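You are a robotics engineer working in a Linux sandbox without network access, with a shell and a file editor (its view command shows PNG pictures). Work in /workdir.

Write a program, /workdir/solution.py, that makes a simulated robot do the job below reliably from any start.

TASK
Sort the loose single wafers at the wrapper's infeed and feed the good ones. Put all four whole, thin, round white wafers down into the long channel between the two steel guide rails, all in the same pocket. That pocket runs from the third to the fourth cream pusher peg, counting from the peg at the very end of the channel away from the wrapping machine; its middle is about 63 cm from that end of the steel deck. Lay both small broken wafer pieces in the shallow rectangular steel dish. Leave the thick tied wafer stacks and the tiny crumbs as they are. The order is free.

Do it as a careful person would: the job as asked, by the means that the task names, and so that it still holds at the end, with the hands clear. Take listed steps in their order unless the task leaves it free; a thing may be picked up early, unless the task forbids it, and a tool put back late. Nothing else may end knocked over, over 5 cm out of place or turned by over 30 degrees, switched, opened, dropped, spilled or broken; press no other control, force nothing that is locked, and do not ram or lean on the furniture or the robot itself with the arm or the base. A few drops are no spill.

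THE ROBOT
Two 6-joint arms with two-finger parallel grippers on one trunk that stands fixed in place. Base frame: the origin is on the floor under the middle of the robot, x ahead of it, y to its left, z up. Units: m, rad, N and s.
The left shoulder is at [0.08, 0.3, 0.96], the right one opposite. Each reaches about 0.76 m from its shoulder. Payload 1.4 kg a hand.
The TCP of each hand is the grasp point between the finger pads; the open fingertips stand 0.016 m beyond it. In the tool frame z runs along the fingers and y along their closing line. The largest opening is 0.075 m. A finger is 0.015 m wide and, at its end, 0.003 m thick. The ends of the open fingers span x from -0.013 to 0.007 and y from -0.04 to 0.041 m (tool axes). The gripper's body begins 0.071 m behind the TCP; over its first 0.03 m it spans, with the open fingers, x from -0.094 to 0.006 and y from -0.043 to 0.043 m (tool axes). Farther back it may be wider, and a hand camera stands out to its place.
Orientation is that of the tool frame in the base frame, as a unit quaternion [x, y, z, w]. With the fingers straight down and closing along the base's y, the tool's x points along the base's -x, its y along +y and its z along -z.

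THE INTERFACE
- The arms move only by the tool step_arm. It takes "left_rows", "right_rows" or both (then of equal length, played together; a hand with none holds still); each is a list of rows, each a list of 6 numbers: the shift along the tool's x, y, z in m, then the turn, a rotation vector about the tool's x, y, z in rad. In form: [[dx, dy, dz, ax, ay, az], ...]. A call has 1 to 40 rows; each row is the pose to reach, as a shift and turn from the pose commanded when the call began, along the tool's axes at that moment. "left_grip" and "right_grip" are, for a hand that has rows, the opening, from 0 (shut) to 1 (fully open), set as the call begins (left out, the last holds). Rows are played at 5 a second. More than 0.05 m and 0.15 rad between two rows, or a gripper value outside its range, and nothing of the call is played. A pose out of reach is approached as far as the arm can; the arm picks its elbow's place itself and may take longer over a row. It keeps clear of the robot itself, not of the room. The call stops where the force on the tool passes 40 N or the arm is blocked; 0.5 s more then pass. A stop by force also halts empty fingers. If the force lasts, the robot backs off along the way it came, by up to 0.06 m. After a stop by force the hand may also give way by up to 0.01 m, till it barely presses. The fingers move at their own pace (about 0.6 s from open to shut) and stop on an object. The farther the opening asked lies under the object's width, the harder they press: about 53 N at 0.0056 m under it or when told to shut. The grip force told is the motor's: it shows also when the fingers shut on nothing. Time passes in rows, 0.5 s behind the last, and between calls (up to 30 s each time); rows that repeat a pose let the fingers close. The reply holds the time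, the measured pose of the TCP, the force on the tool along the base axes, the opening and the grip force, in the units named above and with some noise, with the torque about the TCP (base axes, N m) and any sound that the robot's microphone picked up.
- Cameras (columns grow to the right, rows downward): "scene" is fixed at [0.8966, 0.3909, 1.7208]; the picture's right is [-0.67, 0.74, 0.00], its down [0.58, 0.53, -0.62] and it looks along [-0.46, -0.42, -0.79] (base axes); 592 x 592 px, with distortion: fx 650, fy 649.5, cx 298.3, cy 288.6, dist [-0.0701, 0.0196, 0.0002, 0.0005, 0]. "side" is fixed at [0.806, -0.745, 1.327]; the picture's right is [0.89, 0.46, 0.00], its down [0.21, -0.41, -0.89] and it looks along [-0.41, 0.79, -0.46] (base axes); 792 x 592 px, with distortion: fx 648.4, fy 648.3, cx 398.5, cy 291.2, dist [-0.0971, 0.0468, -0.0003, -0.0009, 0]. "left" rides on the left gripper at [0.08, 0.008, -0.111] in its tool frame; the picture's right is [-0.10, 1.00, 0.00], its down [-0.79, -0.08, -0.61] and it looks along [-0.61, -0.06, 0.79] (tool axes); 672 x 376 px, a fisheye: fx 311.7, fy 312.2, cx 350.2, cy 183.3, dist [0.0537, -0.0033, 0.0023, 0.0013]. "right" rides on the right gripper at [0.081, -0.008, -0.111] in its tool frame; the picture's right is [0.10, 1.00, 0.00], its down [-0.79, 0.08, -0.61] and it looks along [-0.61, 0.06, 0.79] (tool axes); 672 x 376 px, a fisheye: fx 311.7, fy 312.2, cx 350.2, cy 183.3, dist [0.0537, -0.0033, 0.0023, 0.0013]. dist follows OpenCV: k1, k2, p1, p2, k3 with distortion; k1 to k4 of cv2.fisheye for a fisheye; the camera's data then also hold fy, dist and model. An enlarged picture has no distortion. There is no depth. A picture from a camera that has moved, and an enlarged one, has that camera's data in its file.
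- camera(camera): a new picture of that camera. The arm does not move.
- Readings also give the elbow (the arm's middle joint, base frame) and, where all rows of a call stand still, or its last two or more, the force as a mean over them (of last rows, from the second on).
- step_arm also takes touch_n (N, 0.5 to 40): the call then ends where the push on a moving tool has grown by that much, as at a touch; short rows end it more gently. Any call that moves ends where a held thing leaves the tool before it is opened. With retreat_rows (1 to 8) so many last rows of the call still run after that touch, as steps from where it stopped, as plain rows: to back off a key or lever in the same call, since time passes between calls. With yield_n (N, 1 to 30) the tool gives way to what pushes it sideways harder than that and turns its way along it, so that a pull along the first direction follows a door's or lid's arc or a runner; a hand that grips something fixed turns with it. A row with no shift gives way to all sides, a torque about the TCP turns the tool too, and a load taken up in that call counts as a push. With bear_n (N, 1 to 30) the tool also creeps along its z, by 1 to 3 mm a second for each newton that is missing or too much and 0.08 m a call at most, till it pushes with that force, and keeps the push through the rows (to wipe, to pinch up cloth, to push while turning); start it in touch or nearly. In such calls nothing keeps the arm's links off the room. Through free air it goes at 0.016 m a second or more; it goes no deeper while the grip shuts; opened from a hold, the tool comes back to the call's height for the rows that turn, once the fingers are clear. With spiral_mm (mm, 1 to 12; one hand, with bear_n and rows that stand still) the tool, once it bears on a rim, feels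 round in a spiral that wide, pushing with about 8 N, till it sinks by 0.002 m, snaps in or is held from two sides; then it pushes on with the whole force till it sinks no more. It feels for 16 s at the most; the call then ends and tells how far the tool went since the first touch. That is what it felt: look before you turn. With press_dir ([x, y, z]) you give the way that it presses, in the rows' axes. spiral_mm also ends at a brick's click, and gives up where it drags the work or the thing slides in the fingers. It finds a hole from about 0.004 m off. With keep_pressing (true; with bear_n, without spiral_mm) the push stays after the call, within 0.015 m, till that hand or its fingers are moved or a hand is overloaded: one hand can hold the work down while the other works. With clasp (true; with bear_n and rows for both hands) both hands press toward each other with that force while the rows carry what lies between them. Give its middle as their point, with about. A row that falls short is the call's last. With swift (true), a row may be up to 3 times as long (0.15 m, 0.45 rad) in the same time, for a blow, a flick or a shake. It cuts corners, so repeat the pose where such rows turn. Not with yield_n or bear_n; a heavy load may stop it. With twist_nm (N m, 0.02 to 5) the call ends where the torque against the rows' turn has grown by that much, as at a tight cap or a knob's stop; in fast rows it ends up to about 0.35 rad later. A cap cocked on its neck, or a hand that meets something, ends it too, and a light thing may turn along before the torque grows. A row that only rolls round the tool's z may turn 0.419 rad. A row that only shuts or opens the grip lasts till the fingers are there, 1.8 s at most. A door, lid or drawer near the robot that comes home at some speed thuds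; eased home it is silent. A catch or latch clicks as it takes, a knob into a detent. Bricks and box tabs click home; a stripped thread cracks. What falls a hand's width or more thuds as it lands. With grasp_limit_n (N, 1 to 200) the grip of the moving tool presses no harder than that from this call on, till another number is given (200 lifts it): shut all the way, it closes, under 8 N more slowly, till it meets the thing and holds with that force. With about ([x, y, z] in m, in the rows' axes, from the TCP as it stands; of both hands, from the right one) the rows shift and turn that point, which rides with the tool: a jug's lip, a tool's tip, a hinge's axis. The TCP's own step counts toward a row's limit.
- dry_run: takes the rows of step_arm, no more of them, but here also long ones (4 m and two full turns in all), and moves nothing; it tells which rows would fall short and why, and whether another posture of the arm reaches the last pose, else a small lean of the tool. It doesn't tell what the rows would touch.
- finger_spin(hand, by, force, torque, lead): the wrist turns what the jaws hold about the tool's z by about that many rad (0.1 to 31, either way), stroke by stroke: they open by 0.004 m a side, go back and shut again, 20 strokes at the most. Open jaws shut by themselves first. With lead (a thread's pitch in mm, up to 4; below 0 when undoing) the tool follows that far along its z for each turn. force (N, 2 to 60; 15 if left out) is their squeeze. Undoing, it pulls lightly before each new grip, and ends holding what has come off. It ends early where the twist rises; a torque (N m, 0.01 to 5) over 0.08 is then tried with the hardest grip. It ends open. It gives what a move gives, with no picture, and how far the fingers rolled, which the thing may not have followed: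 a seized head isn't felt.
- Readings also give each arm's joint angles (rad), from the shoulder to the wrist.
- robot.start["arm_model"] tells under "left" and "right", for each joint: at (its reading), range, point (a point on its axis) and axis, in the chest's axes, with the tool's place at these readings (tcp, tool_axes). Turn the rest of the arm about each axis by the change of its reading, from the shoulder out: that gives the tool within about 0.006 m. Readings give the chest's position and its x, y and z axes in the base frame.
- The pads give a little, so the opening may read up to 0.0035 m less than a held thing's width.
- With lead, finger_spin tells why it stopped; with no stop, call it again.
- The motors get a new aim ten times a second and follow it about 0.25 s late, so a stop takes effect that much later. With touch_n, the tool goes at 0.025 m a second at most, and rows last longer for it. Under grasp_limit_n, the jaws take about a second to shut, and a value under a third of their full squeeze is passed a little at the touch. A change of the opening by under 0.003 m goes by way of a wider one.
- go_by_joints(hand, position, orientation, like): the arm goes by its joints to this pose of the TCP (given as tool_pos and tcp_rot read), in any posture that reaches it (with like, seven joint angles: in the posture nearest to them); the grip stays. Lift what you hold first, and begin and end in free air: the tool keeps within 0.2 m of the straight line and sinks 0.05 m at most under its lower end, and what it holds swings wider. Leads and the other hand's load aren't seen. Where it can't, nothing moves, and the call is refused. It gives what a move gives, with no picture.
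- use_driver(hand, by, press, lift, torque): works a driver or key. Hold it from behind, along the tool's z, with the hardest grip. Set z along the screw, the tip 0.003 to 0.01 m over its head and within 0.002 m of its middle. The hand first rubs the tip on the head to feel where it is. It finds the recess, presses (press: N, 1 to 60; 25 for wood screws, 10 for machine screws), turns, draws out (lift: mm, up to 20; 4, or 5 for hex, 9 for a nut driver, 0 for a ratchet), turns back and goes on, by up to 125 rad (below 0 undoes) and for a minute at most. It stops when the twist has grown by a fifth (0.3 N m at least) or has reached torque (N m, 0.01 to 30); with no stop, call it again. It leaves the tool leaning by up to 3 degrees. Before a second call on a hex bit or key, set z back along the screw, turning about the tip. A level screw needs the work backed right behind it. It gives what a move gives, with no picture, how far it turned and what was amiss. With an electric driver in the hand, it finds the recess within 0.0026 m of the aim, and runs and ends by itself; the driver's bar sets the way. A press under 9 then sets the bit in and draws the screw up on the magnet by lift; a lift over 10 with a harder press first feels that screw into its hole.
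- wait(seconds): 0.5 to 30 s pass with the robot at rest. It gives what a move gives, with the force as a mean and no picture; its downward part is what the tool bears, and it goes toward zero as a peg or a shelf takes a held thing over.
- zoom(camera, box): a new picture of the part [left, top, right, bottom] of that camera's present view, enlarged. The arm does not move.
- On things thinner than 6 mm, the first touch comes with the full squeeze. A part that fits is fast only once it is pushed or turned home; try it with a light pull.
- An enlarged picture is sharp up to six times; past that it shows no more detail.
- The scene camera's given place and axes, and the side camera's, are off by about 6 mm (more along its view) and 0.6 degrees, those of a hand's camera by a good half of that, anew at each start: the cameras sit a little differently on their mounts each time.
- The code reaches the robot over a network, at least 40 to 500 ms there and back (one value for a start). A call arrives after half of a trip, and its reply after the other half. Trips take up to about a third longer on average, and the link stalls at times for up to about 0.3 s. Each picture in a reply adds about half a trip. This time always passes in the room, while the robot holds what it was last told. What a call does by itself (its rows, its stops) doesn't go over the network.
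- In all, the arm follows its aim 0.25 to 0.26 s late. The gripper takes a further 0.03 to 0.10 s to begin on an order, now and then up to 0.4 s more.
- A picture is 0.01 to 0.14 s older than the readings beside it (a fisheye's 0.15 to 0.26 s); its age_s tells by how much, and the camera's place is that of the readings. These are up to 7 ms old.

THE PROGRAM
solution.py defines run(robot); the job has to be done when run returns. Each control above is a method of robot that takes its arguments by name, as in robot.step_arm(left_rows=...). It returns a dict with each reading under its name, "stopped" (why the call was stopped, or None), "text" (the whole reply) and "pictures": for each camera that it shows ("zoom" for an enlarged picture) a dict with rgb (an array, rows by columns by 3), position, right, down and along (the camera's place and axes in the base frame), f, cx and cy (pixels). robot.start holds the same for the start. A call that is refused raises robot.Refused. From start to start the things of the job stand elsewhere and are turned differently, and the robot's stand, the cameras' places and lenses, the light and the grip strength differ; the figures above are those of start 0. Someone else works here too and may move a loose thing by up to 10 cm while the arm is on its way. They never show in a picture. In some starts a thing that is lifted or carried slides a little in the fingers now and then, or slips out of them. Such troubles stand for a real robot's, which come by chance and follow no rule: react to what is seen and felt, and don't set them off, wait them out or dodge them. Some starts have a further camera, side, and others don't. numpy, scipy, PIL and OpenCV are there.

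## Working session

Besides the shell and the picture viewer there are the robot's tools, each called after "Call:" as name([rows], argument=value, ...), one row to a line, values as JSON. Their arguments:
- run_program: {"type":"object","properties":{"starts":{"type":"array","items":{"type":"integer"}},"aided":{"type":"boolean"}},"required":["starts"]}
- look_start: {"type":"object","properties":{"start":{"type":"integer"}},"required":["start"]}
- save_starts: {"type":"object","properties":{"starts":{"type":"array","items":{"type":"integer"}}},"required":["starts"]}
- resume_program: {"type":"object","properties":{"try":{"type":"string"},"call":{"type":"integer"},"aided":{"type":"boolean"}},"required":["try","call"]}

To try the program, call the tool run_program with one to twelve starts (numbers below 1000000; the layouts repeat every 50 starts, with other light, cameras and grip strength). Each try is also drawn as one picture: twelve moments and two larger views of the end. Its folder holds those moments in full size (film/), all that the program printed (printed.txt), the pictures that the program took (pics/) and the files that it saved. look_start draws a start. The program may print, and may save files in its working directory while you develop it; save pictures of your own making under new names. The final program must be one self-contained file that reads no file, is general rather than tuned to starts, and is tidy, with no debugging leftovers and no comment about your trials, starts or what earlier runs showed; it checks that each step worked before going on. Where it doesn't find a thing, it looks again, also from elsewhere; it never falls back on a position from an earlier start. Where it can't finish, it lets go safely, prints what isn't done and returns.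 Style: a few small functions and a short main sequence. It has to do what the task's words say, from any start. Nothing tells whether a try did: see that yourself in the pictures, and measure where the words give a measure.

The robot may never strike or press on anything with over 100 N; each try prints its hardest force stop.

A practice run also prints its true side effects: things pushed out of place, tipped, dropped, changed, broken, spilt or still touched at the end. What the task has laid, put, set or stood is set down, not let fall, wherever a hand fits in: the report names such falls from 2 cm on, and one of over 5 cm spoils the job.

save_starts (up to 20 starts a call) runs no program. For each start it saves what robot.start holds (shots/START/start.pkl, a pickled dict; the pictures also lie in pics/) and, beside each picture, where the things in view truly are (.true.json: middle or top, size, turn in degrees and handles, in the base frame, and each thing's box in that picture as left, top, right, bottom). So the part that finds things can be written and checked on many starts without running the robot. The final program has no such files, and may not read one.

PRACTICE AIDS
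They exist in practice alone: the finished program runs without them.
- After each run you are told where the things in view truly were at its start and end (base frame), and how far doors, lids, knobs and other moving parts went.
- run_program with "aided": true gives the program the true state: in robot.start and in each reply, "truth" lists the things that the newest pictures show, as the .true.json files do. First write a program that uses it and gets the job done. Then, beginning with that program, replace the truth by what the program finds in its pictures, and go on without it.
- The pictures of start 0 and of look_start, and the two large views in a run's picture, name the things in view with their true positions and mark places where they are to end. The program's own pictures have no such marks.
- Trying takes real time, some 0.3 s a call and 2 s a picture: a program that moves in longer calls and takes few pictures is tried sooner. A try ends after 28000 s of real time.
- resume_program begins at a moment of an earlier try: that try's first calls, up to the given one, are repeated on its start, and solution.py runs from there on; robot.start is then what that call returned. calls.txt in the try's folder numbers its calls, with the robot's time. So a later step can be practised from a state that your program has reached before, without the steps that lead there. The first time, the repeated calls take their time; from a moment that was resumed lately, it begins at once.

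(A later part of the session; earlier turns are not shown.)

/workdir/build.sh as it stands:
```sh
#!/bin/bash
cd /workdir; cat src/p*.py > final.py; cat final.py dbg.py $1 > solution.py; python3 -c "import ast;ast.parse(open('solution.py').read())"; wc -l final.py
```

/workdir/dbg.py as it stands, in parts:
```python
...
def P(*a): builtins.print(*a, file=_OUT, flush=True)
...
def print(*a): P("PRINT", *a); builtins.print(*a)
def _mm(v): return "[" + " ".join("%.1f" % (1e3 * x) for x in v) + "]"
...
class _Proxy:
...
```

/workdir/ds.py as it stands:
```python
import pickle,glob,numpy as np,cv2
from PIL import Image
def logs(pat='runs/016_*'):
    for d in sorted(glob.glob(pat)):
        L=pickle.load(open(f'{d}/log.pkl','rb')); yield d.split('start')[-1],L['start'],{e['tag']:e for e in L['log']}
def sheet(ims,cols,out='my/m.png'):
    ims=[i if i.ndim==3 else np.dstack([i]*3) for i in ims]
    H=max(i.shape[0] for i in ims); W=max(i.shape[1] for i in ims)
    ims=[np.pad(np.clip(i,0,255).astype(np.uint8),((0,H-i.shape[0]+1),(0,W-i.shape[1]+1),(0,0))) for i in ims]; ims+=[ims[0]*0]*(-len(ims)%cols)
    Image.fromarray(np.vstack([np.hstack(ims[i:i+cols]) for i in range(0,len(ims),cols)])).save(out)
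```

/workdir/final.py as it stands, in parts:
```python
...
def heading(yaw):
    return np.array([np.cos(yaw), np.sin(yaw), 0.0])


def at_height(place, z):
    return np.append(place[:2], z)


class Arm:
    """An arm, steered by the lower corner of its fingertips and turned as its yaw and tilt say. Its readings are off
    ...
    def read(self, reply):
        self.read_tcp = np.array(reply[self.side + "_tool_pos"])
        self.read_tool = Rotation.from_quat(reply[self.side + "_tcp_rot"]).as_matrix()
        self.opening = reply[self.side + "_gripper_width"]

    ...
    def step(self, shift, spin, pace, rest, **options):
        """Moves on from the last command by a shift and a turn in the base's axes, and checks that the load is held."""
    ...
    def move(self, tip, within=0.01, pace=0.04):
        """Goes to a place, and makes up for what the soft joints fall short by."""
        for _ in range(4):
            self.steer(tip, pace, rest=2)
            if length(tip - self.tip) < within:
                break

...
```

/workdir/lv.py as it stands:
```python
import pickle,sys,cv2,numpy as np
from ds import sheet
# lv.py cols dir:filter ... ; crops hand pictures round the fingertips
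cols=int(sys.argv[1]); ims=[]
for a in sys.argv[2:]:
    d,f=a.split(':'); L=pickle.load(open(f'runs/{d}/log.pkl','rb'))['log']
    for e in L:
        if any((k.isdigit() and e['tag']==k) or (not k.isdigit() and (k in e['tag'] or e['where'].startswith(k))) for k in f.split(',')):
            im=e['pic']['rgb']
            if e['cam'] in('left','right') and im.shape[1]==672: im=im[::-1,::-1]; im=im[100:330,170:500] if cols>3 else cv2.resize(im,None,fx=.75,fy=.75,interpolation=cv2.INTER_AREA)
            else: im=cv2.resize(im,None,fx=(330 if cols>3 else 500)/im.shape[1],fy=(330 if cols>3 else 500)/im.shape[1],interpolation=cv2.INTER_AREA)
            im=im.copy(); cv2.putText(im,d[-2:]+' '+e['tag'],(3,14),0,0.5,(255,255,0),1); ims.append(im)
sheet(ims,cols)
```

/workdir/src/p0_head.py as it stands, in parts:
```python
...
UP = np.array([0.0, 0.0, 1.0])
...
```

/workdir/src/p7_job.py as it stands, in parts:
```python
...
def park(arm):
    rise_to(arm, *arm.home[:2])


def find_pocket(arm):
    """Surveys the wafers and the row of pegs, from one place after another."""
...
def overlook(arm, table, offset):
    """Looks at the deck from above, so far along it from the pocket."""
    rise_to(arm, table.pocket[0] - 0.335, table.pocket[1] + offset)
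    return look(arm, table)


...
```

View /workdir/my/m.png

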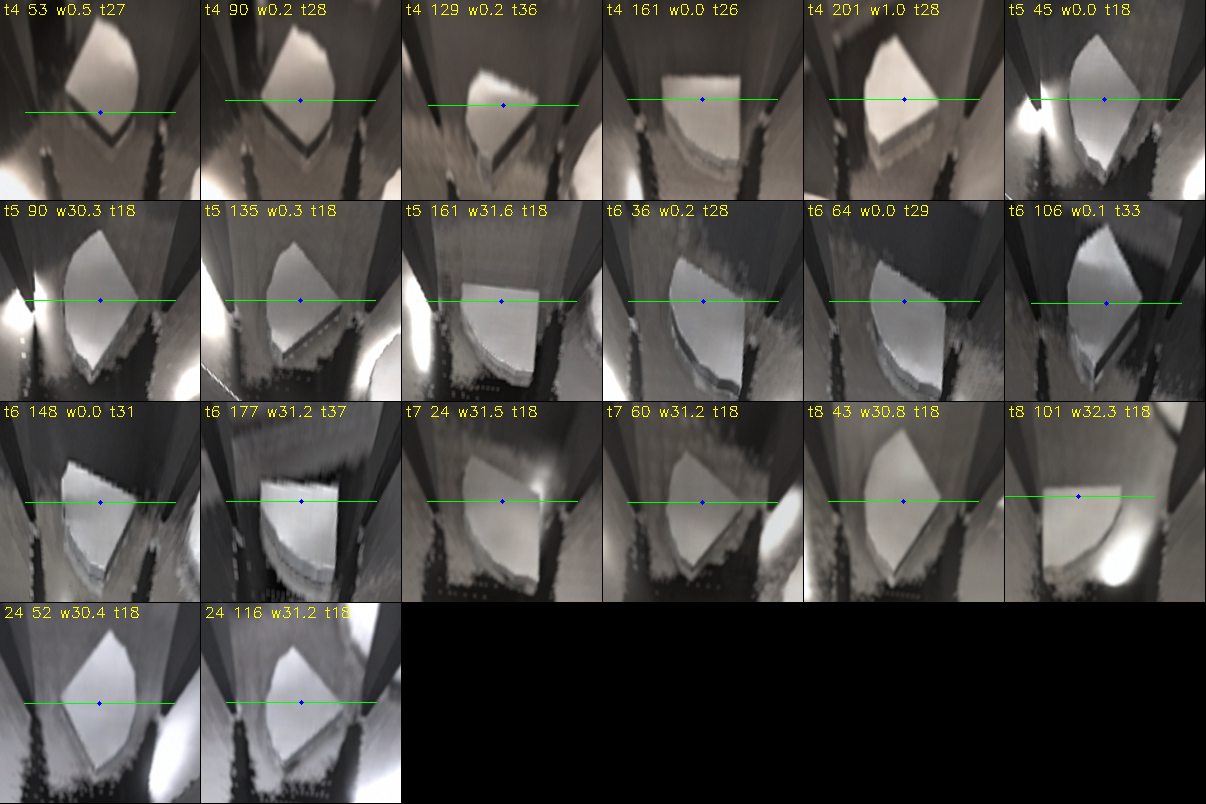

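```bash
cd /workdir; cat > pz.py <<'E'
import sys,re,glob
for d in sorted(glob.glob(f'runs/{sys.argv[1]}_*')):
    L=open(d+'/out.txt').read().split('\n')
    for i,l in enumerate(L):
        if l.startswith('NOTE pinch'):
            j=i
            while 'feel<pick' not in L[j]: j-=1
            z=lambda s:float(re.search(r'\] \[\S+ \S+ (\S+)\]',s).group(1))
            F=lambda s:re.search(r'F\[(.*?)\]',s).group(1)
            r=lambda s:re.search(r' t(\d+) r(\S+)',s).groups()
            tr=lambda s:(re.findall(r'[bs]\[.*?\] t\d+',s) or [''])[0]
            k=i-1
            while not re.match(r'\d+ ',L[k]): k-=1
            print(d[-2:],L[i+1].split()[0],'n%d'%(k-j),'floor %.1f'%z(L[j]),'dz %.1f %.1f'%(z(L[k])-z(L[j]),z(L[i+1])-z(L[j])),r(L[k]),r(L[i+1])[1],'F',F(L[k]),'>',F(L[i+1]),re.search(r' w[\d.]+',L[i+1]).group(0),tr(L[k]),tr(L[i+1]))
E
python3 pz.py 020
```

```text
24 53 n14 floor 881.6 dz 0.1 -0.2 ('18', '-0.0') 0.9 F 0 0 3 > 1 -1 3  w30.4 b[-3.7 -13.0 0.3] t0 b[-4.0 -13.3 0.6] t0
24 117 n29 floor 879.7 dz 0.5 0.5 ('18', '0.0') -0.1 F 0 0 1 > 1 -1 2  w31.2 b[0.3 -7.2 1.8] t0 b[1.3 -5.2 1.8] t0
24 196 n18 floor 879.5 dz 0.3 0.3 ('25', '-0.2') -0.2 F 0 1 4 > -2 0 2  w71.9 s[11.8 -15.3 2.2] t0 s[12.8 -15.2 2.2] t0
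24 259 n18 floor 880.9 dz 0.8 0.8 ('26', '0.3') 0.1 F -1 -1 1 > -2 -1 1  w72.2 s[13.5 -20.5 0.3] t0 s[14.3 -19.0 0.3] t0
24 312 n11 floor 881.4 dz 0.5 0.8 ('25', '-0.3') 0.1 F -4 -3 -1 > -2 -1 1  w71.6 s[17.9 -20.3 0.1] t0 s[18.9 -19.9 -0.2] t0
24 341 n13 floor 881.8 dz 0.3 0.1 ('25', '0.1') 0.0 F -2 0 -1 > -4 1 0  w72.1 s[17.9 -17.6 -0.1] t0 s[17.7 -17.3 0.1] t0
24 407 n15 floor 882.7 dz 0.2 0.5 ('25', '0.0') -0.1 F -4 -2 0 > -1 0 0  w71.8 s[19.1 -24.7 -0.9] t0 s[22.0 -24.5 -0.2] t0
t4 63 n35 floor 886.2 dz -3.0 -0.8 ('27', '0.2') 0.4 F 11 -5 4 > 3 -1 1  w0.5 b[-6.7 -49.1 -1.2] t0 b[-6.2 -49.2 -3.4] t0
t4 91 n10 floor 882.8 dz 0.5 0.9 ('29', '-0.0') 0.1 F 7 -3 5 > -7 4 -1  w0.2 b[-18.8 -51.9 -1.3] t0 b[-17.3 -51.4 -1.7] t0
t4 132 n17 floor 882.1 dz 0.3 2.0 ('36', '-0.0') 0.1 F 6 -5 4 > -2 1 1  w0.2 b[3.4 21.2 -0.4] t0 b[22.8 27.8 -2.1] t0
t4 162 n0 floor 883.4 dz 0.0 -0.1 ('26', '-0.2') -0.1 F 6 -4 5 > 2 -1 2  w0.0 b[-8.5 5.4 -1.4] t0 b[23.5 16.6 -1.3] t0
t4 202 n8 floor 885.3 dz 0.4 -1.3 ('30', '-0.0') 0.4 F 2 -1 0 > 7 -3 2  w1.0 b[6.7 -1.5 -3.7] t0 
t4 261 n17 floor 887.5 dz -2.8 -2.4 ('34', '-0.1') 0.0 F 0 0 0 > 1 2 -1  w0.2 s[6.1 4.2 -2.7] t0 s[16.4 -3.0 -3.1] t0
t4 355 n28 floor 879.7 dz 0.3 0.3 ('34', '-0.1') -0.2 F -4 -2 0 > -5 -1 0  w72.9 s[2.5 2.5 2.0] t0 s[2.3 2.9 3.0] t0
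t4 437 n18 floor 880.8 dz 0.1 0.2 ('34', '0.3') 0.3 F -3 -2 2 > 1 1 3  w72.0 b[48.0 29.4 1.1] t0 s[4.6 6.1 1.0] t0
t4 538 n16 floor 881.1 dz 0.6 0.5 ('34', '-0.1') -0.2 F -4 0 0 > -5 1 0  w72.7 s[2.3 1.9 0.3] t0 s[2.4 0.6 0.4] t0
t4 620 n12 floor 881.7 dz 0.3 0.0 ('34', '0.1') 0.3 F 1 1 2 > 2 1 1  w72.2 s[5.2 3.8 -0.0] t0 s[7.8 4.7 0.3] t0
t5 46 n15 floor 886.0 dz 1.3 1.6 ('18', '0.1') 0.3 F -2 0 0 > -4 1 -1  w0.0 b[-2.1 -0.3 -5.3] t0 b[9.3 -3.7 -5.6] t0
t5 91 n18 floor 883.5 dz 0.8 0.4 ('18', '0.1') -0.1 F -7 1 -2 > 1 0 2  w30.3 b[-2.5 0.5 -2.3] t0 b[-3.3 0.3 -1.9] t1
t5 136 n7 floor 885.3 dz -0.5 2.2 ('18', '-0.1') 0.2 F 5 -2 1 > -1 -1 0  w0.3 b[-3.0 0.8 -2.8] t0 b[2.6 -4.0 -5.5] t0
t5 162 n5 floor 882.7 dz 0.0 -0.2 ('18', '-0.2') -0.0 F 4 -3 3 > -5 2 0  w31.6 b[-11.7 -3.3 -0.7] t0 b[-12.8 -3.8 -0.5] t0
t5 212 n8 floor 889.4 dz -1.7 -3.4 ('41', '-0.1') -0.0 F 1 -1 1 > 1 0 1  w0.1 s[10.2 -10.7 -5.7] t0 s[10.9 -11.1 -4.0] t0
t5 239 n9 floor 886.8 dz -1.0 -1.7 ('41', '0.1') 0.0 F 1 -1 2 > 0 0 0  w0.0 s[6.4 -10.6 -3.8] t0 s[7.1 -10.1 -3.1] t0
t5 306 n31 floor 879.5 dz 0.6 0.5 ('41', '-0.1') -0.0 F 0 0 3 > 0 0 3  w72.5 s[1.2 -0.3 1.9] t0 s[1.8 -1.9 2.0] t0
t5 353 n13 floor 879.6 dz 0.6 0.7 ('41', '-0.1') 0.0 F -1 0 2 > 1 -1 3  w72.4 s[-0.2 -5.1 1.8] t0 s[-0.3 -5.4 1.7] t0
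t5 400 n12 floor 883.5 dz 0.6 0.4 ('27', '0.3') 0.3 F -1 0 1 > 0 1 2  w72.0 s[5.5 -0.2 -2.1] t0 s[5.2 -0.6 -1.9] t0
t5 460 n29 floor 879.1 dz 0.4 0.5 ('41', '-0.0') 0.1 F -2 0 0 > -1 1 1  w72.1 s[-0.3 -3.7 2.5] t0 s[1.7 -4.4 2.4] t0
t5 511 n18 floor 882.2 dz 0.7 0.6 ('28', '0.1') -0.1 F 4 2 5 > 2 1 3  w72.0 s[4.7 0.4 -0.9] t0 s[7.0 0.1 0.2] t0
t5 701 n23 floor 883.9 dz -3.6 -3.5 ('41', '0.2') 0.2 F 4 -3 1 > -2 2 -1  w0.0 s[20.1 -10.5 1.7] t0 s[43.3 -16.4 1.6] t0
t6 37 n13 floor 883.8 dz 0.2 3.0 ('28', '-0.1') -0.5 F 8 -4 1 > -2 1 -2  w0.2 b[0.0 -2.6 -2.0] t0 b[7.2 -9.3 -4.8] t0
t6 65 n9 floor 883.6 dz 0.2 1.2 ('30', '0.2') 0.1 F 6 -2 2 > 2 -1 0  w0.0 b[-1.5 -2.2 -1.8] t0 b[31.3 16.9 -2.8] t0
t6 119 n36 floor 883.1 dz 0.3 0.6 ('33', '0.3') 0.2 F 1 0 -2 > 6 -2 0  w0.1 b[6.7 8.2 -1.4] t0 b[31.0 10.3 -1.7] t0
t6 149 n10 floor 881.5 dz 0.4 2.5 ('32', '0.1') 0.1 F 2 -2 0 > 3 -2 0  w0.0 b[-3.4 4.2 0.1] t0 b[42.4 10.5 -2.0] t0
t6 178 n9 floor 879.7 dz 0.2 0.4 ('37', '0.0') 0.1 F -1 -1 0 > 2 -1 0  w31.2 b[-7.4 3.7 2.1] t0 b[-5.7 3.1 1.9] t1
t6 292 n15 floor 881.4 dz 0.6 0.5 ('32', '-0.0') -0.0 F 4 2 2 > 3 1 2  w72.0 s[3.5 2.7 0.0] t0 s[3.2 2.8 0.1] t0
t6 344 n13 floor 881.4 dz 0.5 0.6 ('32', '0.1') 0.1 F 2 1 3 > 2 1 3  w71.9 s[3.2 6.2 0.1] t0 s[5.7 6.2 0.0] t0
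t6 402 n10 floor 882.5 dz 0.3 0.3 ('32', '-0.1') -0.1 F -1 0 1 > -2 1 0  w72.9 s[3.1 3.6 -0.8] t0 s[3.1 2.8 -0.8] t0
t6 462 n21 floor 882.7 dz 0.3 0.3 ('32', '0.1') 0.0 F 3 2 3 > 4 3 2  w72.4 s[5.1 3.7 -1.0] t0 s[5.0 3.6 -1.0] t0
t7 25 n0 floor 882.4 dz 0.0 -0.3 ('18', '-0.1') 0.8 F 0 0 4 > 0 0 4  w31.5 b[-5.5 2.5 -0.4] t0 b[-5.0 3.7 0.9] t0
t7 61 n0 floor 882.5 dz 0.0 -0.4 ('18', '-0.2') 0.6 F 3 -4 6 > -5 3 1  w31.2 b[-4.6 9.1 -0.5] t0 b[-5.1 10.1 -0.1] t0
t7 129 n18 floor 881.9 dz 0.5 0.5 ('25', '0.0') -0.0 F -3 -1 0 > -4 -2 0  w72.1 s[4.8 3.4 -0.4] t0 s[6.6 3.7 -0.4] t0
t7 183 n15 floor 882.5 dz 0.1 0.2 ('25', '0.0') -0.1 F -1 2 1 > 1 0 1  w72.2 s[2.4 5.9 -0.6] t0 s[4.2 6.2 -0.7] t0
t7 239 n16 floor 882.6 dz 0.2 0.0 ('25', '-0.2') -0.0 F 2 0 3 > 3 1 3  w72.1 s[4.3 2.6 -0.8] t0 s[6.1 3.1 0.4] t0
t7 294 n17 floor 882.3 dz 0.5 0.5 ('25', '-0.0') -0.0 F -3 0 0 > -1 -1 0  w72.8 s[5.2 3.2 -0.8] t0 s[5.2 2.4 0.2] t0
t8 44 n18 floor 880.9 dz 0.2 0.1 ('18', '0.1') -0.1 F 1 -1 3 > 2 -2 2  w30.8 b[-4.8 2.6 0.9] t0 b[-4.9 2.9 1.0] t0
t8 110 n32 floor 880.8 dz 0.5 0.0 ('18', '0.1') -0.4 F 1 -1 4 > -1 -1 3  w32.3 b[-14.1 6.9 0.7] t0 b[-13.5 8.1 1.2] t0
t8 181 n24 floor 881.9 dz 0.2 0.2 ('25', '-0.1') 0.1 F 0 1 2 > 1 2 4  w72.0 s[1.9 0.4 -0.1] t0 s[3.5 0.2 -0.1] t0
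t8 235 n17 floor 882.3 dz 0.5 0.4 ('25', '0.3') 0.2 F 2 3 2 > 0 0 2  w72.6 s[0.3 0.9 -0.8] t0 s[0.3 0.9 -0.7] t0
t8 292 n15 floor 881.5 dz 0.3 0.3 ('25', '0.2') 0.0 F -4 0 2 > -3 -2 1  w72.0 s[0.8 -0.2 0.2] t0 s[0.8 -1.3 0.2] t0
t8 345 n15 floor 881.9 dz 0.4 0.5 ('25', '-0.3') -0.4 F -2 0 -1 > -4 2 -1  w72.6 s[4.2 -0.0 -0.3] t0 s[4.6 0.6 -0.4] t0
```

```bash
cd /workdir; ls; grep -l "bear_n\|touch_n" *.py; grep -n "bear_n\|touch_n" *.py | cut -c1-200 | head -20; ls runs/020_start6; head -c 1500 runs/020_start6/calls.txt
```

```text
base.py
build.sh
cam.py
dbg.py
ds.py
e1.py
e2.py
e3.py
e4.py
e5.py
e6.py
e7.py
final.py
fitcam.py
gt.pkl
k2.py
kin.py
lib0.py
lm.py
lv.py
mdl.py
mont.py
my
outl.pkl
pics
pl.py
pz.py
reach.py
runs
shots
sm.py
solution.py
src
start0
t1.py
t2.py
t3.py
t4.py
t5.py
tf.py
tfo.py
tp.py
tpl.py
tpp.py
tq.py
ts.py
tw.py
tw2.py
tw3.py
calls.txt
film
film.png
log.pkl
out.txt
pics
printed.txt
solution.py
1 2.1 s step_arm
2 4.3 s step_arm
3 6.3 s step_arm
4 6.6 s camera
5 9.6 s step_arm
6 9.9 s camera
7 12.6 s step_arm
8 15.0 s step_arm
9 15.3 s camera
10 18.5 s step_arm
11 18.8 s camera
12 23.7 s step_arm
13 24.0 s camera
14 27.9 s step_arm
15 30.9 s step_arm
16 32.3 s step_arm
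17 33.7 s step_arm
18 34.9 s step_arm
19 36.0 s step_arm
20 37.2 s step_arm
21 38.4 s step_arm
22 38.7 s camera
23 40.1 s step_arm
24 41.3 s step_arm
25 42.5 s step_arm
26 43.8 s step_arm
27 45.0 s step_arm
28 46.2 s step_arm
29 47.5 s step_arm
30 48.7 s step_arm
31 49.9 s step_arm
32 51.0 s step_arm
33 52.2 s step_arm
34 53.5 s step_arm
35 54.7 s step_arm
36 54.9 s camera
37 59.3 s step_arm
38 61.8 s step_arm
39 64.4 s step_arm
40 67.3 s step_arm
41 69.9 s step_arm
42 70.2 s camera
43 73.8 s step_arm
44 75.3 s step_arm
45 75.6 s camera
46 78.8 s step_arm
47 81.8 s step_arm
48 83.3 s step_arm
49 84.7 s step_arm
50 85.9 s step_arm
51 87.0 s step_arm
52 88.2 s step_arm
53 89.4 s step_arm
54 89.8 s camera
55 91.1 s step_arm
56 92.3 s step_arm
57 93.5 s step_arm
58 94.7 s step_arm
59 95.9 s step_arm
60 97.0 s step_arm
61 98.3 s step_arm
62 99.4 s step_arm
63 100.6 s step_arm
64 100.9 s camera
65 105.5 s step_arm
66 108.1 s step_arm
67 110.9 s step_arm
68 113.7 s step_arm
69 116.1 s step_arm
70 116.4 s camera
71 120.2 s step_arm
72 121.6 s step_arm
73 121.9 s camera
74 124.8 s step_arm
75 128.1 s step_arm
76 129.4 s step_arm
77 130.6 s step_arm
78 131.8 s step_arm
79 133.0 s step_arm
80 133.3 s camera
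81 13
```

```bash
cd /workdir; cut -c1-140 runs/020_start5/out.txt | grep -E '^(19[7-9]|20[0-9]|21[0-2]) '; cut -c1-200 runs/020_start5/out.txt | grep -E '^(11[0-9]|120) '
```

```text
197 l move<pick by[9 -1 -43] [514.1 65.7 886.9] y-13 t40 r-0.3 w74.9 F[5 -2 -1] s[22.9 -5.7 -4.9] t0  
198 l move<pick by[2 3 7] [517.4 68.0 894.7] y-13 t41 r-0.0 w74.9 F[7 -4 0] s[19.6 -8.0 -12.7] t0  
199 l feel<pick by[-1 0 -3] [515.3 69.7 890.7] y-13 t41 r0.3 w74.9 F[1 0 -1] s[21.7 -9.7 -8.7] t0  
200 l feel<pick by[1 -1 -3] [516.6 68.8 891.4] y-13 t41 r0.1 w74.9 F[4 -1 0] s[20.4 -8.8 -9.4] t0  
201 l feel<pick by[0 0 -3] [514.7 69.2 889.4] y-13 t41 r0.1 w74.9 F[-2 1 0] s[22.3 -9.2 -7.4] t0  
203 l glide<pick by[0 0 2] [515.0 69.4 889.9] y-13 t41 r0.0 w74.9 F[-2 2 -1] s[22.0 -9.4 -7.9] t0  
204 l glide<pick by[4 1 1] [519.6 67.9 896.2] y-13 t42 r-0.3 w74.9 F[-5 2 0] s[17.4 -7.9 -14.2] t0  
205 l glide<pick by[0 0 -5] [519.2 68.3 892.5] y-13 t41 r-0.1 w74.9 F[-4 1 0] s[17.8 -8.3 -10.5] t0  
206 l glide<pick by[4 1 -1] [522.8 69.8 890.0] y-13 t41 r-0.2 w74.9 F[-5 1 0] s[14.2 -9.8 -8.0] t0  
207 l glide<pick by[4 1 1] [525.5 70.9 890.7] y-14 t41 r0.1 w74.9 F[-3 2 0] s[11.5 -10.9 -8.7] t0  
208 l glide<pick by[1 0 -1] [526.8 70.2 890.4] y-13 t41 r0.2 w74.9 F[-4 2 0] s[10.2 -10.2 -8.4] t0  
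209 l glide<pick by[0 1 -2] [527.4 70.6 890.2] y-13 t41 r-0.1 w74.9 F[-2 0 0] s[9.6 -10.6 -8.2] t0  
210 l glide<pick by[-1 0 -2] [526.8 70.7 887.7] y-13 t41 r-0.1 w74.9 F[1 -1 1] s[10.2 -10.7 -5.7] t0  
212 l grip<hold by[0 0 0] [526.1 71.1 886.0] y-13 t41 r-0.0 w0.1 F[1 0 1] s[10.9 -11.1 -4.0] t0  
110 l grip<withdraw by[0 0 0] [540.2 418.2 947.1] y7 t19 r0.0 w74.7 F[-6 -2 -2]   
111 l move<rise_to by[-114 -81 113] [430.6 337.0 1054.2] y-0 t20 r-0.3 w74.7 F[2 1 1]   
112 LOOK l overlook<seek_piece err[4.1 4.3 4.0] [-0.5 -1.8  2.9] mount[-2.1 2.4 3.0] seen [536.7 -117.0] [537.7 -27.4] [535.9 -206.8] [538.3 62.3] (1.7s)
113 l move<hover by[55 -195 -125] [479.2 148.5 933.6] y-10 t24 r-0.1 w74.7 F[-4 1 -1]   
114 l move<hover by[9 -4 -5] [488.5 144.3 929.6] y-10 t25 r-0.2 w74.7 F[-5 2 -1] b[29.5 -6.3 -47.6] t0  
115 LOOK l hover<bin_piece err[2.3 2.3 4.1] [-0.1 -1.6  2.9] mount[-2.1 2.4 3.0] seen [536.6 -116.8] [537.9 -27.4] [535.7 -206.6] [538.9 62.8] (1.9s)
116 l move<pick by[38 -4 -6] [527.6 133.4 925.7] y42 t18 r-0.6 w74.7 F[-3 2 0] b[-9.6 4.6 -43.7] t0  
117 l grip<pick by[0 0 0] [527.9 133.4 925.7] y42 t18 r-0.7 w53.9 F[-5 2 -2] b[-9.9 4.6 -43.7] t0  
118 l move<pick by[-4 4 -32] [523.2 135.4 883.1] y43 t17 r1.3 w53.9 F[0 0 0] b[-5.2 2.6 -1.1] t0 STOP stopped in row 3 (left hand): the force on the tool passed its limit at 40 N (the readings are fro
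119 l move<pick by[0 2 11] [521.4 137.9 887.1] y43 t18 r0.8 w53.9 F[4 -2 0] b[-3.4 0.1 -5.1] t0  
120 l move<pick by[2 0 7] [523.9 137.9 894.2] y42 t18 r0.2 w53.9 F[4 -2 -1] b[-5.9 0.1 -12.2] t0  
```

```bash
cd /workdir; cat > e8.py <<'E'

def run(robot):
    _S["robot"] = p = _Proxy(robot); _S["shots"] = ()
    right, left = Arm(p, "right"), Arm(p, "left")
    park(right); park(left)
    table = find_pocket(right); park(right)
    arm = left
    overlook(arm, table, 0.16)
    for yaw, tilt, x, y in ((-13, 41, 0.50, 0.06), (30, 30, 0.505, 0.15)):
      for n, force, rows in ((0, 1, 8), (1, 2, 8), (2, 2, 14), (3, 4, 10)):
        arm.yaw, arm.tilt = np.radians(yaw), np.radians(tilt)
        arm.move(np.array([x - 0.01, y, 0.92])); arm.move(np.array([x - 0.01, y, 0.895]), 0.004, 0.01)
        for k in range(2):
            t0 = _S["last"]["clock"]
            arm.step(0 * UP, 0 * UP, 1, rows, bear_n=force, press_dir=(arm.read_tool.T @ -UP).tolist())
            P("BEAR", force, rows, "%.1fs" % (_S["last"]["clock"] - t0), _S["last"]["text"][:330].replace("\n", " | ") if n == 0 and yaw < 0 else "")
        for k in range(4):
            arm.step(0.002 * UP, 0 * UP, 1, 1)
E
./build.sh e8.py
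```

```text
779 final.py
```

Call:
run_program(starts=[5], aided=true)

```text
start 5: the program ran to its end; ended at 135 s after 90 calls; force stops 0; side effects: none; picture: runs/021_start5/film.png
truly, at the start (base frame, m): broken wafer middle [0.518, 0.138, 0.882], turned 88.0 degrees; wafer dish top [0.537, 0.38, 0.883], turned 90.0 degrees; broken wafer middle [0.529, 0.225, 0.882], turned 90.0 degrees; single sago wafer middle [0.537, 0.06, 0.882], turned 90.0 degrees; tail feed pocket top [0.75, 0.027, 0.88], turned 90.0 degrees; single sago wafer middle [0.537, -0.03, 0.882], turned 90.0 degrees; single sago wafer middle [0.537, -0.12, 0.882], turned 90.0 degrees; single sago wafer middle [0.537, -0.21, 0.882], turned 90.0 degrees; steel wafer dish middle [0.537, 0.38, 0.892], turned 90.0 degrees; chain pusher middle [0.75, -0.295, 0.882], slid to -0.0 (shut -0.104, open 0.004); chain pusher middle [0.75, 0.35, 0.882], slid to -0.0 (shut -0.104, open 0.004); chain carrier middle [0.746, -0.295, 0.794], slid to 0.0 (shut -0.244, open 1.868); chain carrier middle [0.745, 0.253, 0.794], slid to 0.0 (shut -0.793, open 1.32); fanned tied wafer stack middle [0.75, 0.404, 0.916], turned 90.0 degrees; chain carrier middle [0.746, -0.177, 0.794], slid to 0.0 (shut -0.363, open 1.749); chain pusher middle [0.75, 0.135, 0.882], slid to -0.0 (shut -0.104, open 0.004)
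truly, at the end (base frame, m): broken wafer middle [0.518, 0.138, 0.882], turned 88.0 degrees; wafer dish top [0.537, 0.38, 0.883], turned 90.0 degrees; broken wafer middle [0.529, 0.225, 0.882], turned 90.0 degrees; single sago wafer middle [0.537, 0.06, 0.882], turned 90.0 degrees; tail feed pocket top [0.75, 0.027, 0.88], turned 90.0 degrees; single sago wafer middle [0.537, -0.03, 0.882], turned 90.0 degrees; single sago wafer middle [0.537, -0.12, 0.882], turned 90.0 degrees; single sago wafer middle [0.537, -0.21, 0.882], turned 90.0 degrees; steel wafer dish middle [0.537, 0.38, 0.892], turned 90.0 degrees; chain pusher middle [0.75, 0.135, 0.882], slid to -0.0 (shut -0.104, open 0.004); chain carrier middle [0.746, 0.135, 0.794], slid to 0.0 (shut -0.675, open 1.438); chain carrier middle [0.745, 0.253, 0.794], slid to 0.0 (shut -0.793, open 1.32); chain carrier middle [0.746, 0.038, 0.794], slid to 0.0 (shut -0.578, open 1.534); chain pusher middle [0.75, 0.35, 0.882], slid to -0.0 (shut -0.104, open 0.004); chain pusher middle [0.75, -0.08, 0.882], slid to -0.0 (shut -0.104, open 0.004); chain carrier middle [0.746, -0.08, 0.794], slid to 0.0 (shut -0.46, open 1.653)
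truly, parts that move: chain pusher slides from -104 (shut) to 4 (open) mm: -0 at the start, -0 to -0 on the way, -0 at the end; chain carrier slides from -244 (shut) to 1868 (open) mm: 0 at the start, 0 to 0 on the way, 0 at the end; chain carrier slides from -793 (shut) to 1320 (open) mm: 0 at the start, 0 to 0 on the way, 0 at the end; chain carrier slides from -363 (shut) to 1749 (open) mm: 0 at the start, 0 to 0 on the way, 0 at the end; chain carrier slides from -675 (shut) to 1438 (open) mm: 0 at the start, 0 to 0 on the way, 0 at the end; chain pusher slides from -95 (shut) to 13 (open) mm: -0 at the start, -0 to -0 on the way, -0 at the end; chain carrier slides from -460 (shut) to 1653 (open) mm: 0 at the start, 0 to 0 on the way, 0 at the end; chain carrier slides from -578 (shut) to 1534 (open) mm: 0 at the start, 0 to 0 on the way, 0 at the end
```

```bash
cd /workdir; sed -n '12,$p' runs/021_start5/out.txt | sed -E 's/ w7[45]\.[0-9]//; s/ [bs]\[.*//; s/ l  by/ by/' | cut -c1-340
```

```text
13 l move<rise_to by[33 -118 6] [421.9 181.6 1065.5] y0 t21 r-0.6 F[-4 1 -4]   
 14 LOOK l overlook err[-0.1 -0.3 16.3] [-1.3 -0.8  2.5] mount[-2.1 2.4 3.0] seen [536.2 -117.1] [535.1 -205.5] [538.4 63.3] [537.4 -27.5] [516.0 568.2] (3.1s)
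15 l move by[62 -120 -163] [490.6 63.7 926.2] y-13 t41 r-0.0 F[1 0 3]   
16 l move by[-1 -4 -31] [492.0 58.9 895.0] y-13 t41 r0.2 F[0 0 1]
17 by[0 0 0] [492.4 58.9 891.9] y-13 t41 r0.5 F[0 0 5]
BEAR 1 8 2.4s clock: 26.0 | left_tool_pos: [0.4873, 0.0603, 0.8922] | left_tcp_rot: [0.089, 0.933, -0.053, 0.344] | left_wrist_force: [-0.3, 0.4, 4.6] | left_mean force: [-0.14, 0.11, 4.03] | left_moment: [0.14, 0.07, 0.06] | left_gripper_width: 0.0747 | left_grip_force: 0.1 | left_joint angles: [0.553, 0.452, 0.0, 1.737, 0.264, 1.768, 0.
18 by[0 0 0] [492.5 59.0 891.8] y-13 t41 r0.5 F[-2 1 5]
BEAR 1 8 2.4s clock: 28.4 | left_tool_pos: [0.4874, 0.0604, 0.8921] | left_tcp_rot: [0.089, 0.933, -0.053, 0.344] | left_wrist_force: [-1.5, 0.9, 4.6] | left_mean force: [-0.72, 0.17, 4.42] | left_moment: [0.13, 0.05, 0.07] | left_gripper_width: 0.0747 | left_grip_force: 0.0 | left_joint angles: [0.553, 0.452, 0.0, 1.737, 0.264, 1.77, 0.2
19 by[0 0 2] [492.6 59.2 891.8] y-13 t41 r0.6 F[0 0 3]
20 by[0 0 2] [492.6 59.2 891.9] y-13 t41 r0.6 F[-2 1 2]
21 by[0 0 2] [492.6 59.3 891.9] y-13 t41 r0.6 F[-1 1 2]
22 by[0 0 2] [492.6 59.3 892.1] y-13 t41 r0.6 F[-1 1 0]
23 l move by[-2 1 28] [485.2 61.6 906.2] y-13 t40 r0.6 F[0 0 -3]
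24 l move by[4 -1 14] [491.5 58.2 922.6] y-13 t41 r-0.2 F[1 -1 -1]   
25 l move by[-1 2 -28] [491.0 59.1 908.1] y-13 t42 r-0.5 F[1 0 2]
26 l move by[-1 1 -13] [490.5 59.8 895.1] y-13 t41 r-0.2 F[-1 0 2]
27 by[0 0 0] [491.1 59.8 892.3] y-13 t41 r-0.3 F[-1 -1 5]
BEAR 2 8 2.4s 
28 by[0 0 0] [491.2 59.8 892.2] y-13 t41 r-0.3 F[-1 -1 5]
BEAR 2 8 2.4s 
29 by[0 0 2] [491.2 59.8 892.3] y-13 t41 r-0.3 F[-1 0 4]
30 by[0 0 2] [491.2 59.8 892.4] y-13 t41 r-0.3 F[-2 0 4]
31 by[0 0 2] [491.2 59.8 892.5] y-13 t41 r-0.3 F[-1 0 3]
32 by[0 0 2] [491.2 59.8 892.6] y-13 t41 r-0.3 F[-2 0 2]
33 l move by[-1 0 27] [486.8 62.2 907.7] y-13 t40 r0.4 F[-1 1 -2]
34 l move by[3 -2 12] [490.1 60.3 921.3] y-13 t41 r0.1 F[0 0 -2]   
35 l move by[0 0 -26] [493.3 57.5 909.8] y-13 t42 r-0.6 F[1 0 2]
36 l move by[-3 2 -15] [489.2 60.1 893.8] y-13 t41 r-0.0 F[-2 2 2]
37 by[0 0 0] [489.9 60.6 892.3] y-13 t41 r0.2 F[0 0 5]
BEAR 2 14 3.6s 
38 by[0 0 0] [490.1 60.8 892.1] y-13 t41 r0.2 F[-1 0 6]
BEAR 2 14 3.5s 
39 by[0 0 2] [490.1 60.8 892.3] y-13 t41 r0.2 F[-1 0 4]
40 by[0 0 2] [490.1 60.8 892.3] y-13 t41 r0.2 F[-1 -1 3]
41 by[0 0 2] [490.1 60.9 892.4] y-13 t41 r0.2 F[-1 0 3]
42 by[0 0 2] [490.1 60.9 892.5] y-13 t41 r0.2 F[-2 1 2]
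43 l move by[0 -1 27] [486.5 61.9 903.7] y-13 t39 r0.8 F[0 0 -3]
44 l move by[3 -2 16] [489.5 59.8 921.1] y-13 t41 r-0.1 F[-1 -1 -2]   
45 l move by[1 0 -26] [494.3 57.1 912.4] y-13 t43 r-0.7 F[1 -1 1]
46 l move by[-4 3 -17] [489.5 59.6 892.7] y-13 t41 r-0.2 F[-1 0 2]
47 by[0 0 0] [489.6 59.8 892.3] y-13 t41 r-0.0 F[0 -1 6]
BEAR 4 10 2.8s 
48 by[0 0 0] [489.7 59.8 892.2] y-13 t41 r0.1 F[0 -2 6]
BEAR 4 10 2.8s 
49 by[0 0 2] [489.7 59.8 892.2] y-13 t41 r0.1 F[-1 -2 6]
50 by[0 0 2] [489.6 59.7 892.3] y-13 t41 r0.1 F[1 0 4]
51 by[0 0 2] [489.6 59.7 892.4] y-13 t41 r0.1 F[-1 0 4]
52 by[0 0 2] [489.6 59.8 892.5] y-13 t41 r0.1 F[0 -1 3]
53 l move by[9 88 28] [494.2 148.9 914.9] y30 t29 r0.2 F[-5 2 -2]
54 l move by[1 1 -20] [496.2 150.5 899.1] y30 t30 r-0.3 F[1 -1 2]
55 l move by[-1 -1 -4] [494.9 151.2 894.2] y30 t30 r0.2 F[0 0 2]
56 by[0 0 0] [495.1 151.5 893.9] y30 t30 r0.3 F[1 -1 4]
BEAR 1 8 2.4s 
57 by[0 0 0] [495.1 151.6 893.9] y30 t30 r0.4 F[1 -1 4]
BEAR 1 8 2.4s 
58 by[0 0 2] [495.1 151.7 894.0] y30 t30 r0.4 F[1 0 3]
59 by[0 0 2] [495.1 151.7 894.1] y30 t30 r0.4 F[0 0 2]
60 by[0 0 2] [495.3 151.8 894.5] y30 t30 r0.4 F[-2 1 0]
61 by[0 0 2] [495.3 151.8 894.5] y30 t30 r0.4 F[-2 1 1]
62 l move by[0 -2 25] [492.8 151.3 909.7] y30 t30 r1.2 F[-1 1 -2]
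63 l move by[2 -1 10] [494.2 150.1 918.8] y30 t30 r0.3 F[0 0 -2]
64 l move by[1 0 -24] [498.1 148.0 907.0] y30 t31 r-1.1 F[2 -1 2]
65 l move by[-3 2 -12] [496.5 149.2 897.9] y30 t30 r-0.5 F[0 1 1]
66 by[0 0 0] [496.8 148.9 894.5] y30 t30 r-0.5 F[2 -2 5]
BEAR 2 8 2.4s 
67 by[0 0 0] [496.9 149.2 894.5] y30 t30 r-0.5 F[2 -2 5]
BEAR 2 8 2.3s 
68 by[0 0 2] [496.9 149.2 894.5] y30 t30 r-0.5 F[0 -1 3]
69 by[0 0 2] [496.8 149.2 894.6] y30 t30 r-0.5 F[-2 0 2]
70 by[0 0 2] [496.8 149.2 894.7] y30 t30 r-0.5 F[-3 0 2]
71 by[0 0 2] [497.0 149.5 895.3] y30 t30 r-0.5 F[-2 1 -2]
72 l move by[-2 0 25] [490.5 151.2 906.5] y30 t29 r1.1 F[0 0 -2]
73 l move by[4 -1 13] [495.0 150.3 919.8] y30 t30 r-0.0 F[0 0 -2]
74 l move by[0 0 -25] [498.0 148.7 905.9] y30 t31 r-1.0 F[2 -2 1]
75 l move by[-3 1 -11] [495.8 148.6 897.8] y30 t30 r-0.5 F[-2 1 0]
76 by[0 0 0] [496.3 149.2 894.3] y30 t31 r-0.4 F[2 -2 6]
BEAR 2 14 3.5s 
77 by[0 0 0] [496.3 149.5 894.3] y30 t31 r-0.4 F[2 -2 6]
BEAR 2 14 3.6s 
78 by[0 0 2] [496.3 149.3 894.4] y30 t31 r-0.4 F[-1 0 3]
79 by[0 0 2] [496.3 149.4 894.5] y30 t31 r-0.4 F[-1 0 2]
80 by[0 0 2] [496.3 149.5 894.5] y30 t31 r-0.4 F[-1 0 2]
81 by[0 0 2] [496.2 149.3 894.6] y30 t31 r-0.4 F[-3 2 0]
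82 l move by[-1 1 25] [493.7 151.6 915.5] y30 t30 r0.9 F[-3 1 -2]
83 l move by[1 -1 -21] [496.8 149.1 902.2] y30 t30 r-0.5 F[0 -1 2]
84 l move by[-2 1 -7] [494.6 150.1 894.6] y30 t30 r-0.0 F[-2 0 1]
85 by[0 0 0] [494.7 150.3 894.1] y30 t30 r-0.1 F[2 -2 7]
BEAR 4 10 2.8s 
86 by[0 0 0] [494.6 150.2 894.0] y30 t30 r0.1 F[1 -2 7]
BEAR 4 10 2.8s 
87 by[0 0 2] [494.6 150.4 894.1] y30 t30 r0.1 F[2 -3 7]
88 by[0 0 2] [494.6 150.3 894.1] y30 t30 r0.1 F[0 0 5]
89 by[0 0 2] [494.5 150.2 894.2] y30 t30 r0.1 F[-2 0 2]
90 by[0 0 2] [494.6 150.4 894.3] y30 t30 r0.1 F[-3 0 1]
```

```bash
cd /workdir; cat > e8.py <<'E'

def run(robot):
    _S["robot"] = p = _Proxy(robot); _S["shots"] = ()
    right, left = Arm(p, "right"), Arm(p, "left")
    arm = left
    for yaw, tilt, x, y in ((-13, 41, 0.475, 0.0), (30, 30, 0.47, 0.15), (0, 18, 0.47, 0.15)):
      for force, pace in ((1, 0.001), (1, 0.002)):
        arm.yaw, arm.tilt = np.radians(yaw), np.radians(tilt)
        arm.move(np.array([x, y, 0.92])); arm.move(np.array([x, y, 0.895]), 0.004, 0.01)
        down = lambda: dict(bear_n=force, press_dir=(arm.read_tool.T @ -UP).tolist())
        arm.step(0 * UP, 0 * UP, 1, 8, **down())
        goal = arm.tip + 0.018 * heading(arm.yaw) + 0.003 * heading(arm.yaw + 1.57)
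        P("GOAL", _mm(goal), force, pace)
        for k in range(5):
            arm.step(at_height(goal - arm.tip, 0), 0 * UP, pace, 2, **down())
        arm.move(arm.tip + 0.03 * UP)
E
./build.sh e8.py; python3 lv.py 2 021_start5:14
```

```text
779 final.pyTraceback (most recent call last):
  File "/workdir/lv.py", line 6, in <module>
    d,f=a.split(':'); L=pickle.load(open(f'runs/{d}/log.pkl','rb'))['log']
                                    ~~~~^^^^^^^^^^^^^^^^^^^^^^^^^^
FileNotFoundError: [Errno 2] No such file or directory: 'runs/021_start5/log.pkl'
```

Call:
run_program(starts=[5], aided=true)

```text
start 5: the program ran to its end; ended at 145 s after 67 calls; force stops 0; side effects: none; picture: runs/022_start5/film.png
truly, at the start (base frame, m): broken wafer middle [0.518, 0.138, 0.882], turned 88.0 degrees; wafer dish top [0.537, 0.38, 0.883], turned 90.0 degrees; broken wafer middle [0.529, 0.225, 0.882], turned 90.0 degrees; single sago wafer middle [0.537, 0.06, 0.882], turned 90.0 degrees; tail feed pocket top [0.75, 0.027, 0.88], turned 90.0 degrees; single sago wafer middle [0.537, -0.03, 0.882], turned 90.0 degrees; single sago wafer middle [0.537, -0.12, 0.882], turned 90.0 degrees; single sago wafer middle [0.537, -0.21, 0.882], turned 90.0 degrees; steel wafer dish middle [0.537, 0.38, 0.892], turned 90.0 degrees; chain pusher middle [0.75, -0.295, 0.882], slid to -0.0 (shut -0.104, open 0.004); chain pusher middle [0.75, 0.35, 0.882], slid to -0.0 (shut -0.104, open 0.004); chain carrier middle [0.746, -0.295, 0.794], slid to 0.0 (shut -0.244, open 1.868); chain carrier middle [0.745, 0.253, 0.794], slid to 0.0 (shut -0.793, open 1.32); fanned tied wafer stack middle [0.75, 0.404, 0.916], turned 90.0 degrees; chain carrier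 middle [0.746, -0.177, 0.794], slid to 0.0 (shut -0.363, open 1.749); chain pusher middle [0.75, 0.135, 0.882], slid to -0.0 (shut -0.104, open 0.004)
truly, at the end (base frame, m): broken wafer middle [0.526, 0.151, 0.882], turned 86.0 degrees; wafer dish top [0.537, 0.38, 0.883], turned 90.0 degrees; broken wafer middle [0.529, 0.225, 0.882], turned 90.0 degrees; single sago wafer middle [0.537, 0.06, 0.882], turned 90.0 degrees; tail feed pocket top [0.75, 0.027, 0.88], turned 90.0 degrees; single sago wafer middle [0.537, -0.03, 0.882], turned 90.0 degrees; single sago wafer middle [0.537, -0.12, 0.882], turned 90.0 degrees; single sago wafer middle [0.537, -0.21, 0.882], turned 90.0 degrees; steel wafer dish middle [0.537, 0.38, 0.892], turned 90.0 degrees; chain pusher middle [0.75, 0.135, 0.882], slid to -0.0 (shut -0.104, open 0.004); chain carrier middle [0.746, 0.135, 0.794], slid to 0.0 (shut -0.675, open 1.438); chain carrier middle [0.745, 0.253, 0.794], slid to 0.0 (shut -0.793, open 1.32); chain carrier middle [0.746, 0.038, 0.794], slid to 0.0 (shut -0.578, open 1.534); chain pusher middle [0.75, 0.35, 0.882], slid to -0.0 (shut -0.104, open 0.004); fanned tied wafer stack middle [0.75, 0.404, 0.916], turned 90.0 degrees; chain pusher middle [0.75, -0.08, 0.882], slid to -0.0 (shut -0.104, open 0.004)
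truly, parts that move: chain pusher slides from -104 (shut) to 4 (open) mm: -0 at the start, -0 to -0 on the way, -0 at the end; chain carrier slides from -244 (shut) to 1868 (open) mm: 0 at the start, 0 to 0 on the way, 0 at the end; chain carrier slides from -793 (shut) to 1320 (open) mm: 0 at the start, 0 to 0 on the way, 0 at the end; chain carrier slides from -363 (shut) to 1749 (open) mm: 0 at the start, 0 to 0 on the way, 0 at the end; chain carrier slides from -578 (shut) to 1534 (open) mm: 0 at the start, 0 to 0 on the way, 0 at the end; chain carrier slides from -460 (shut) to 1653 (open) mm: 0 at the start, 0 to 0 on the way, 0 at the end; chain carrier slides from -675 (shut) to 1438 (open) mm: 0 at the start, 0 to 0 on the way, 0 at the end
```

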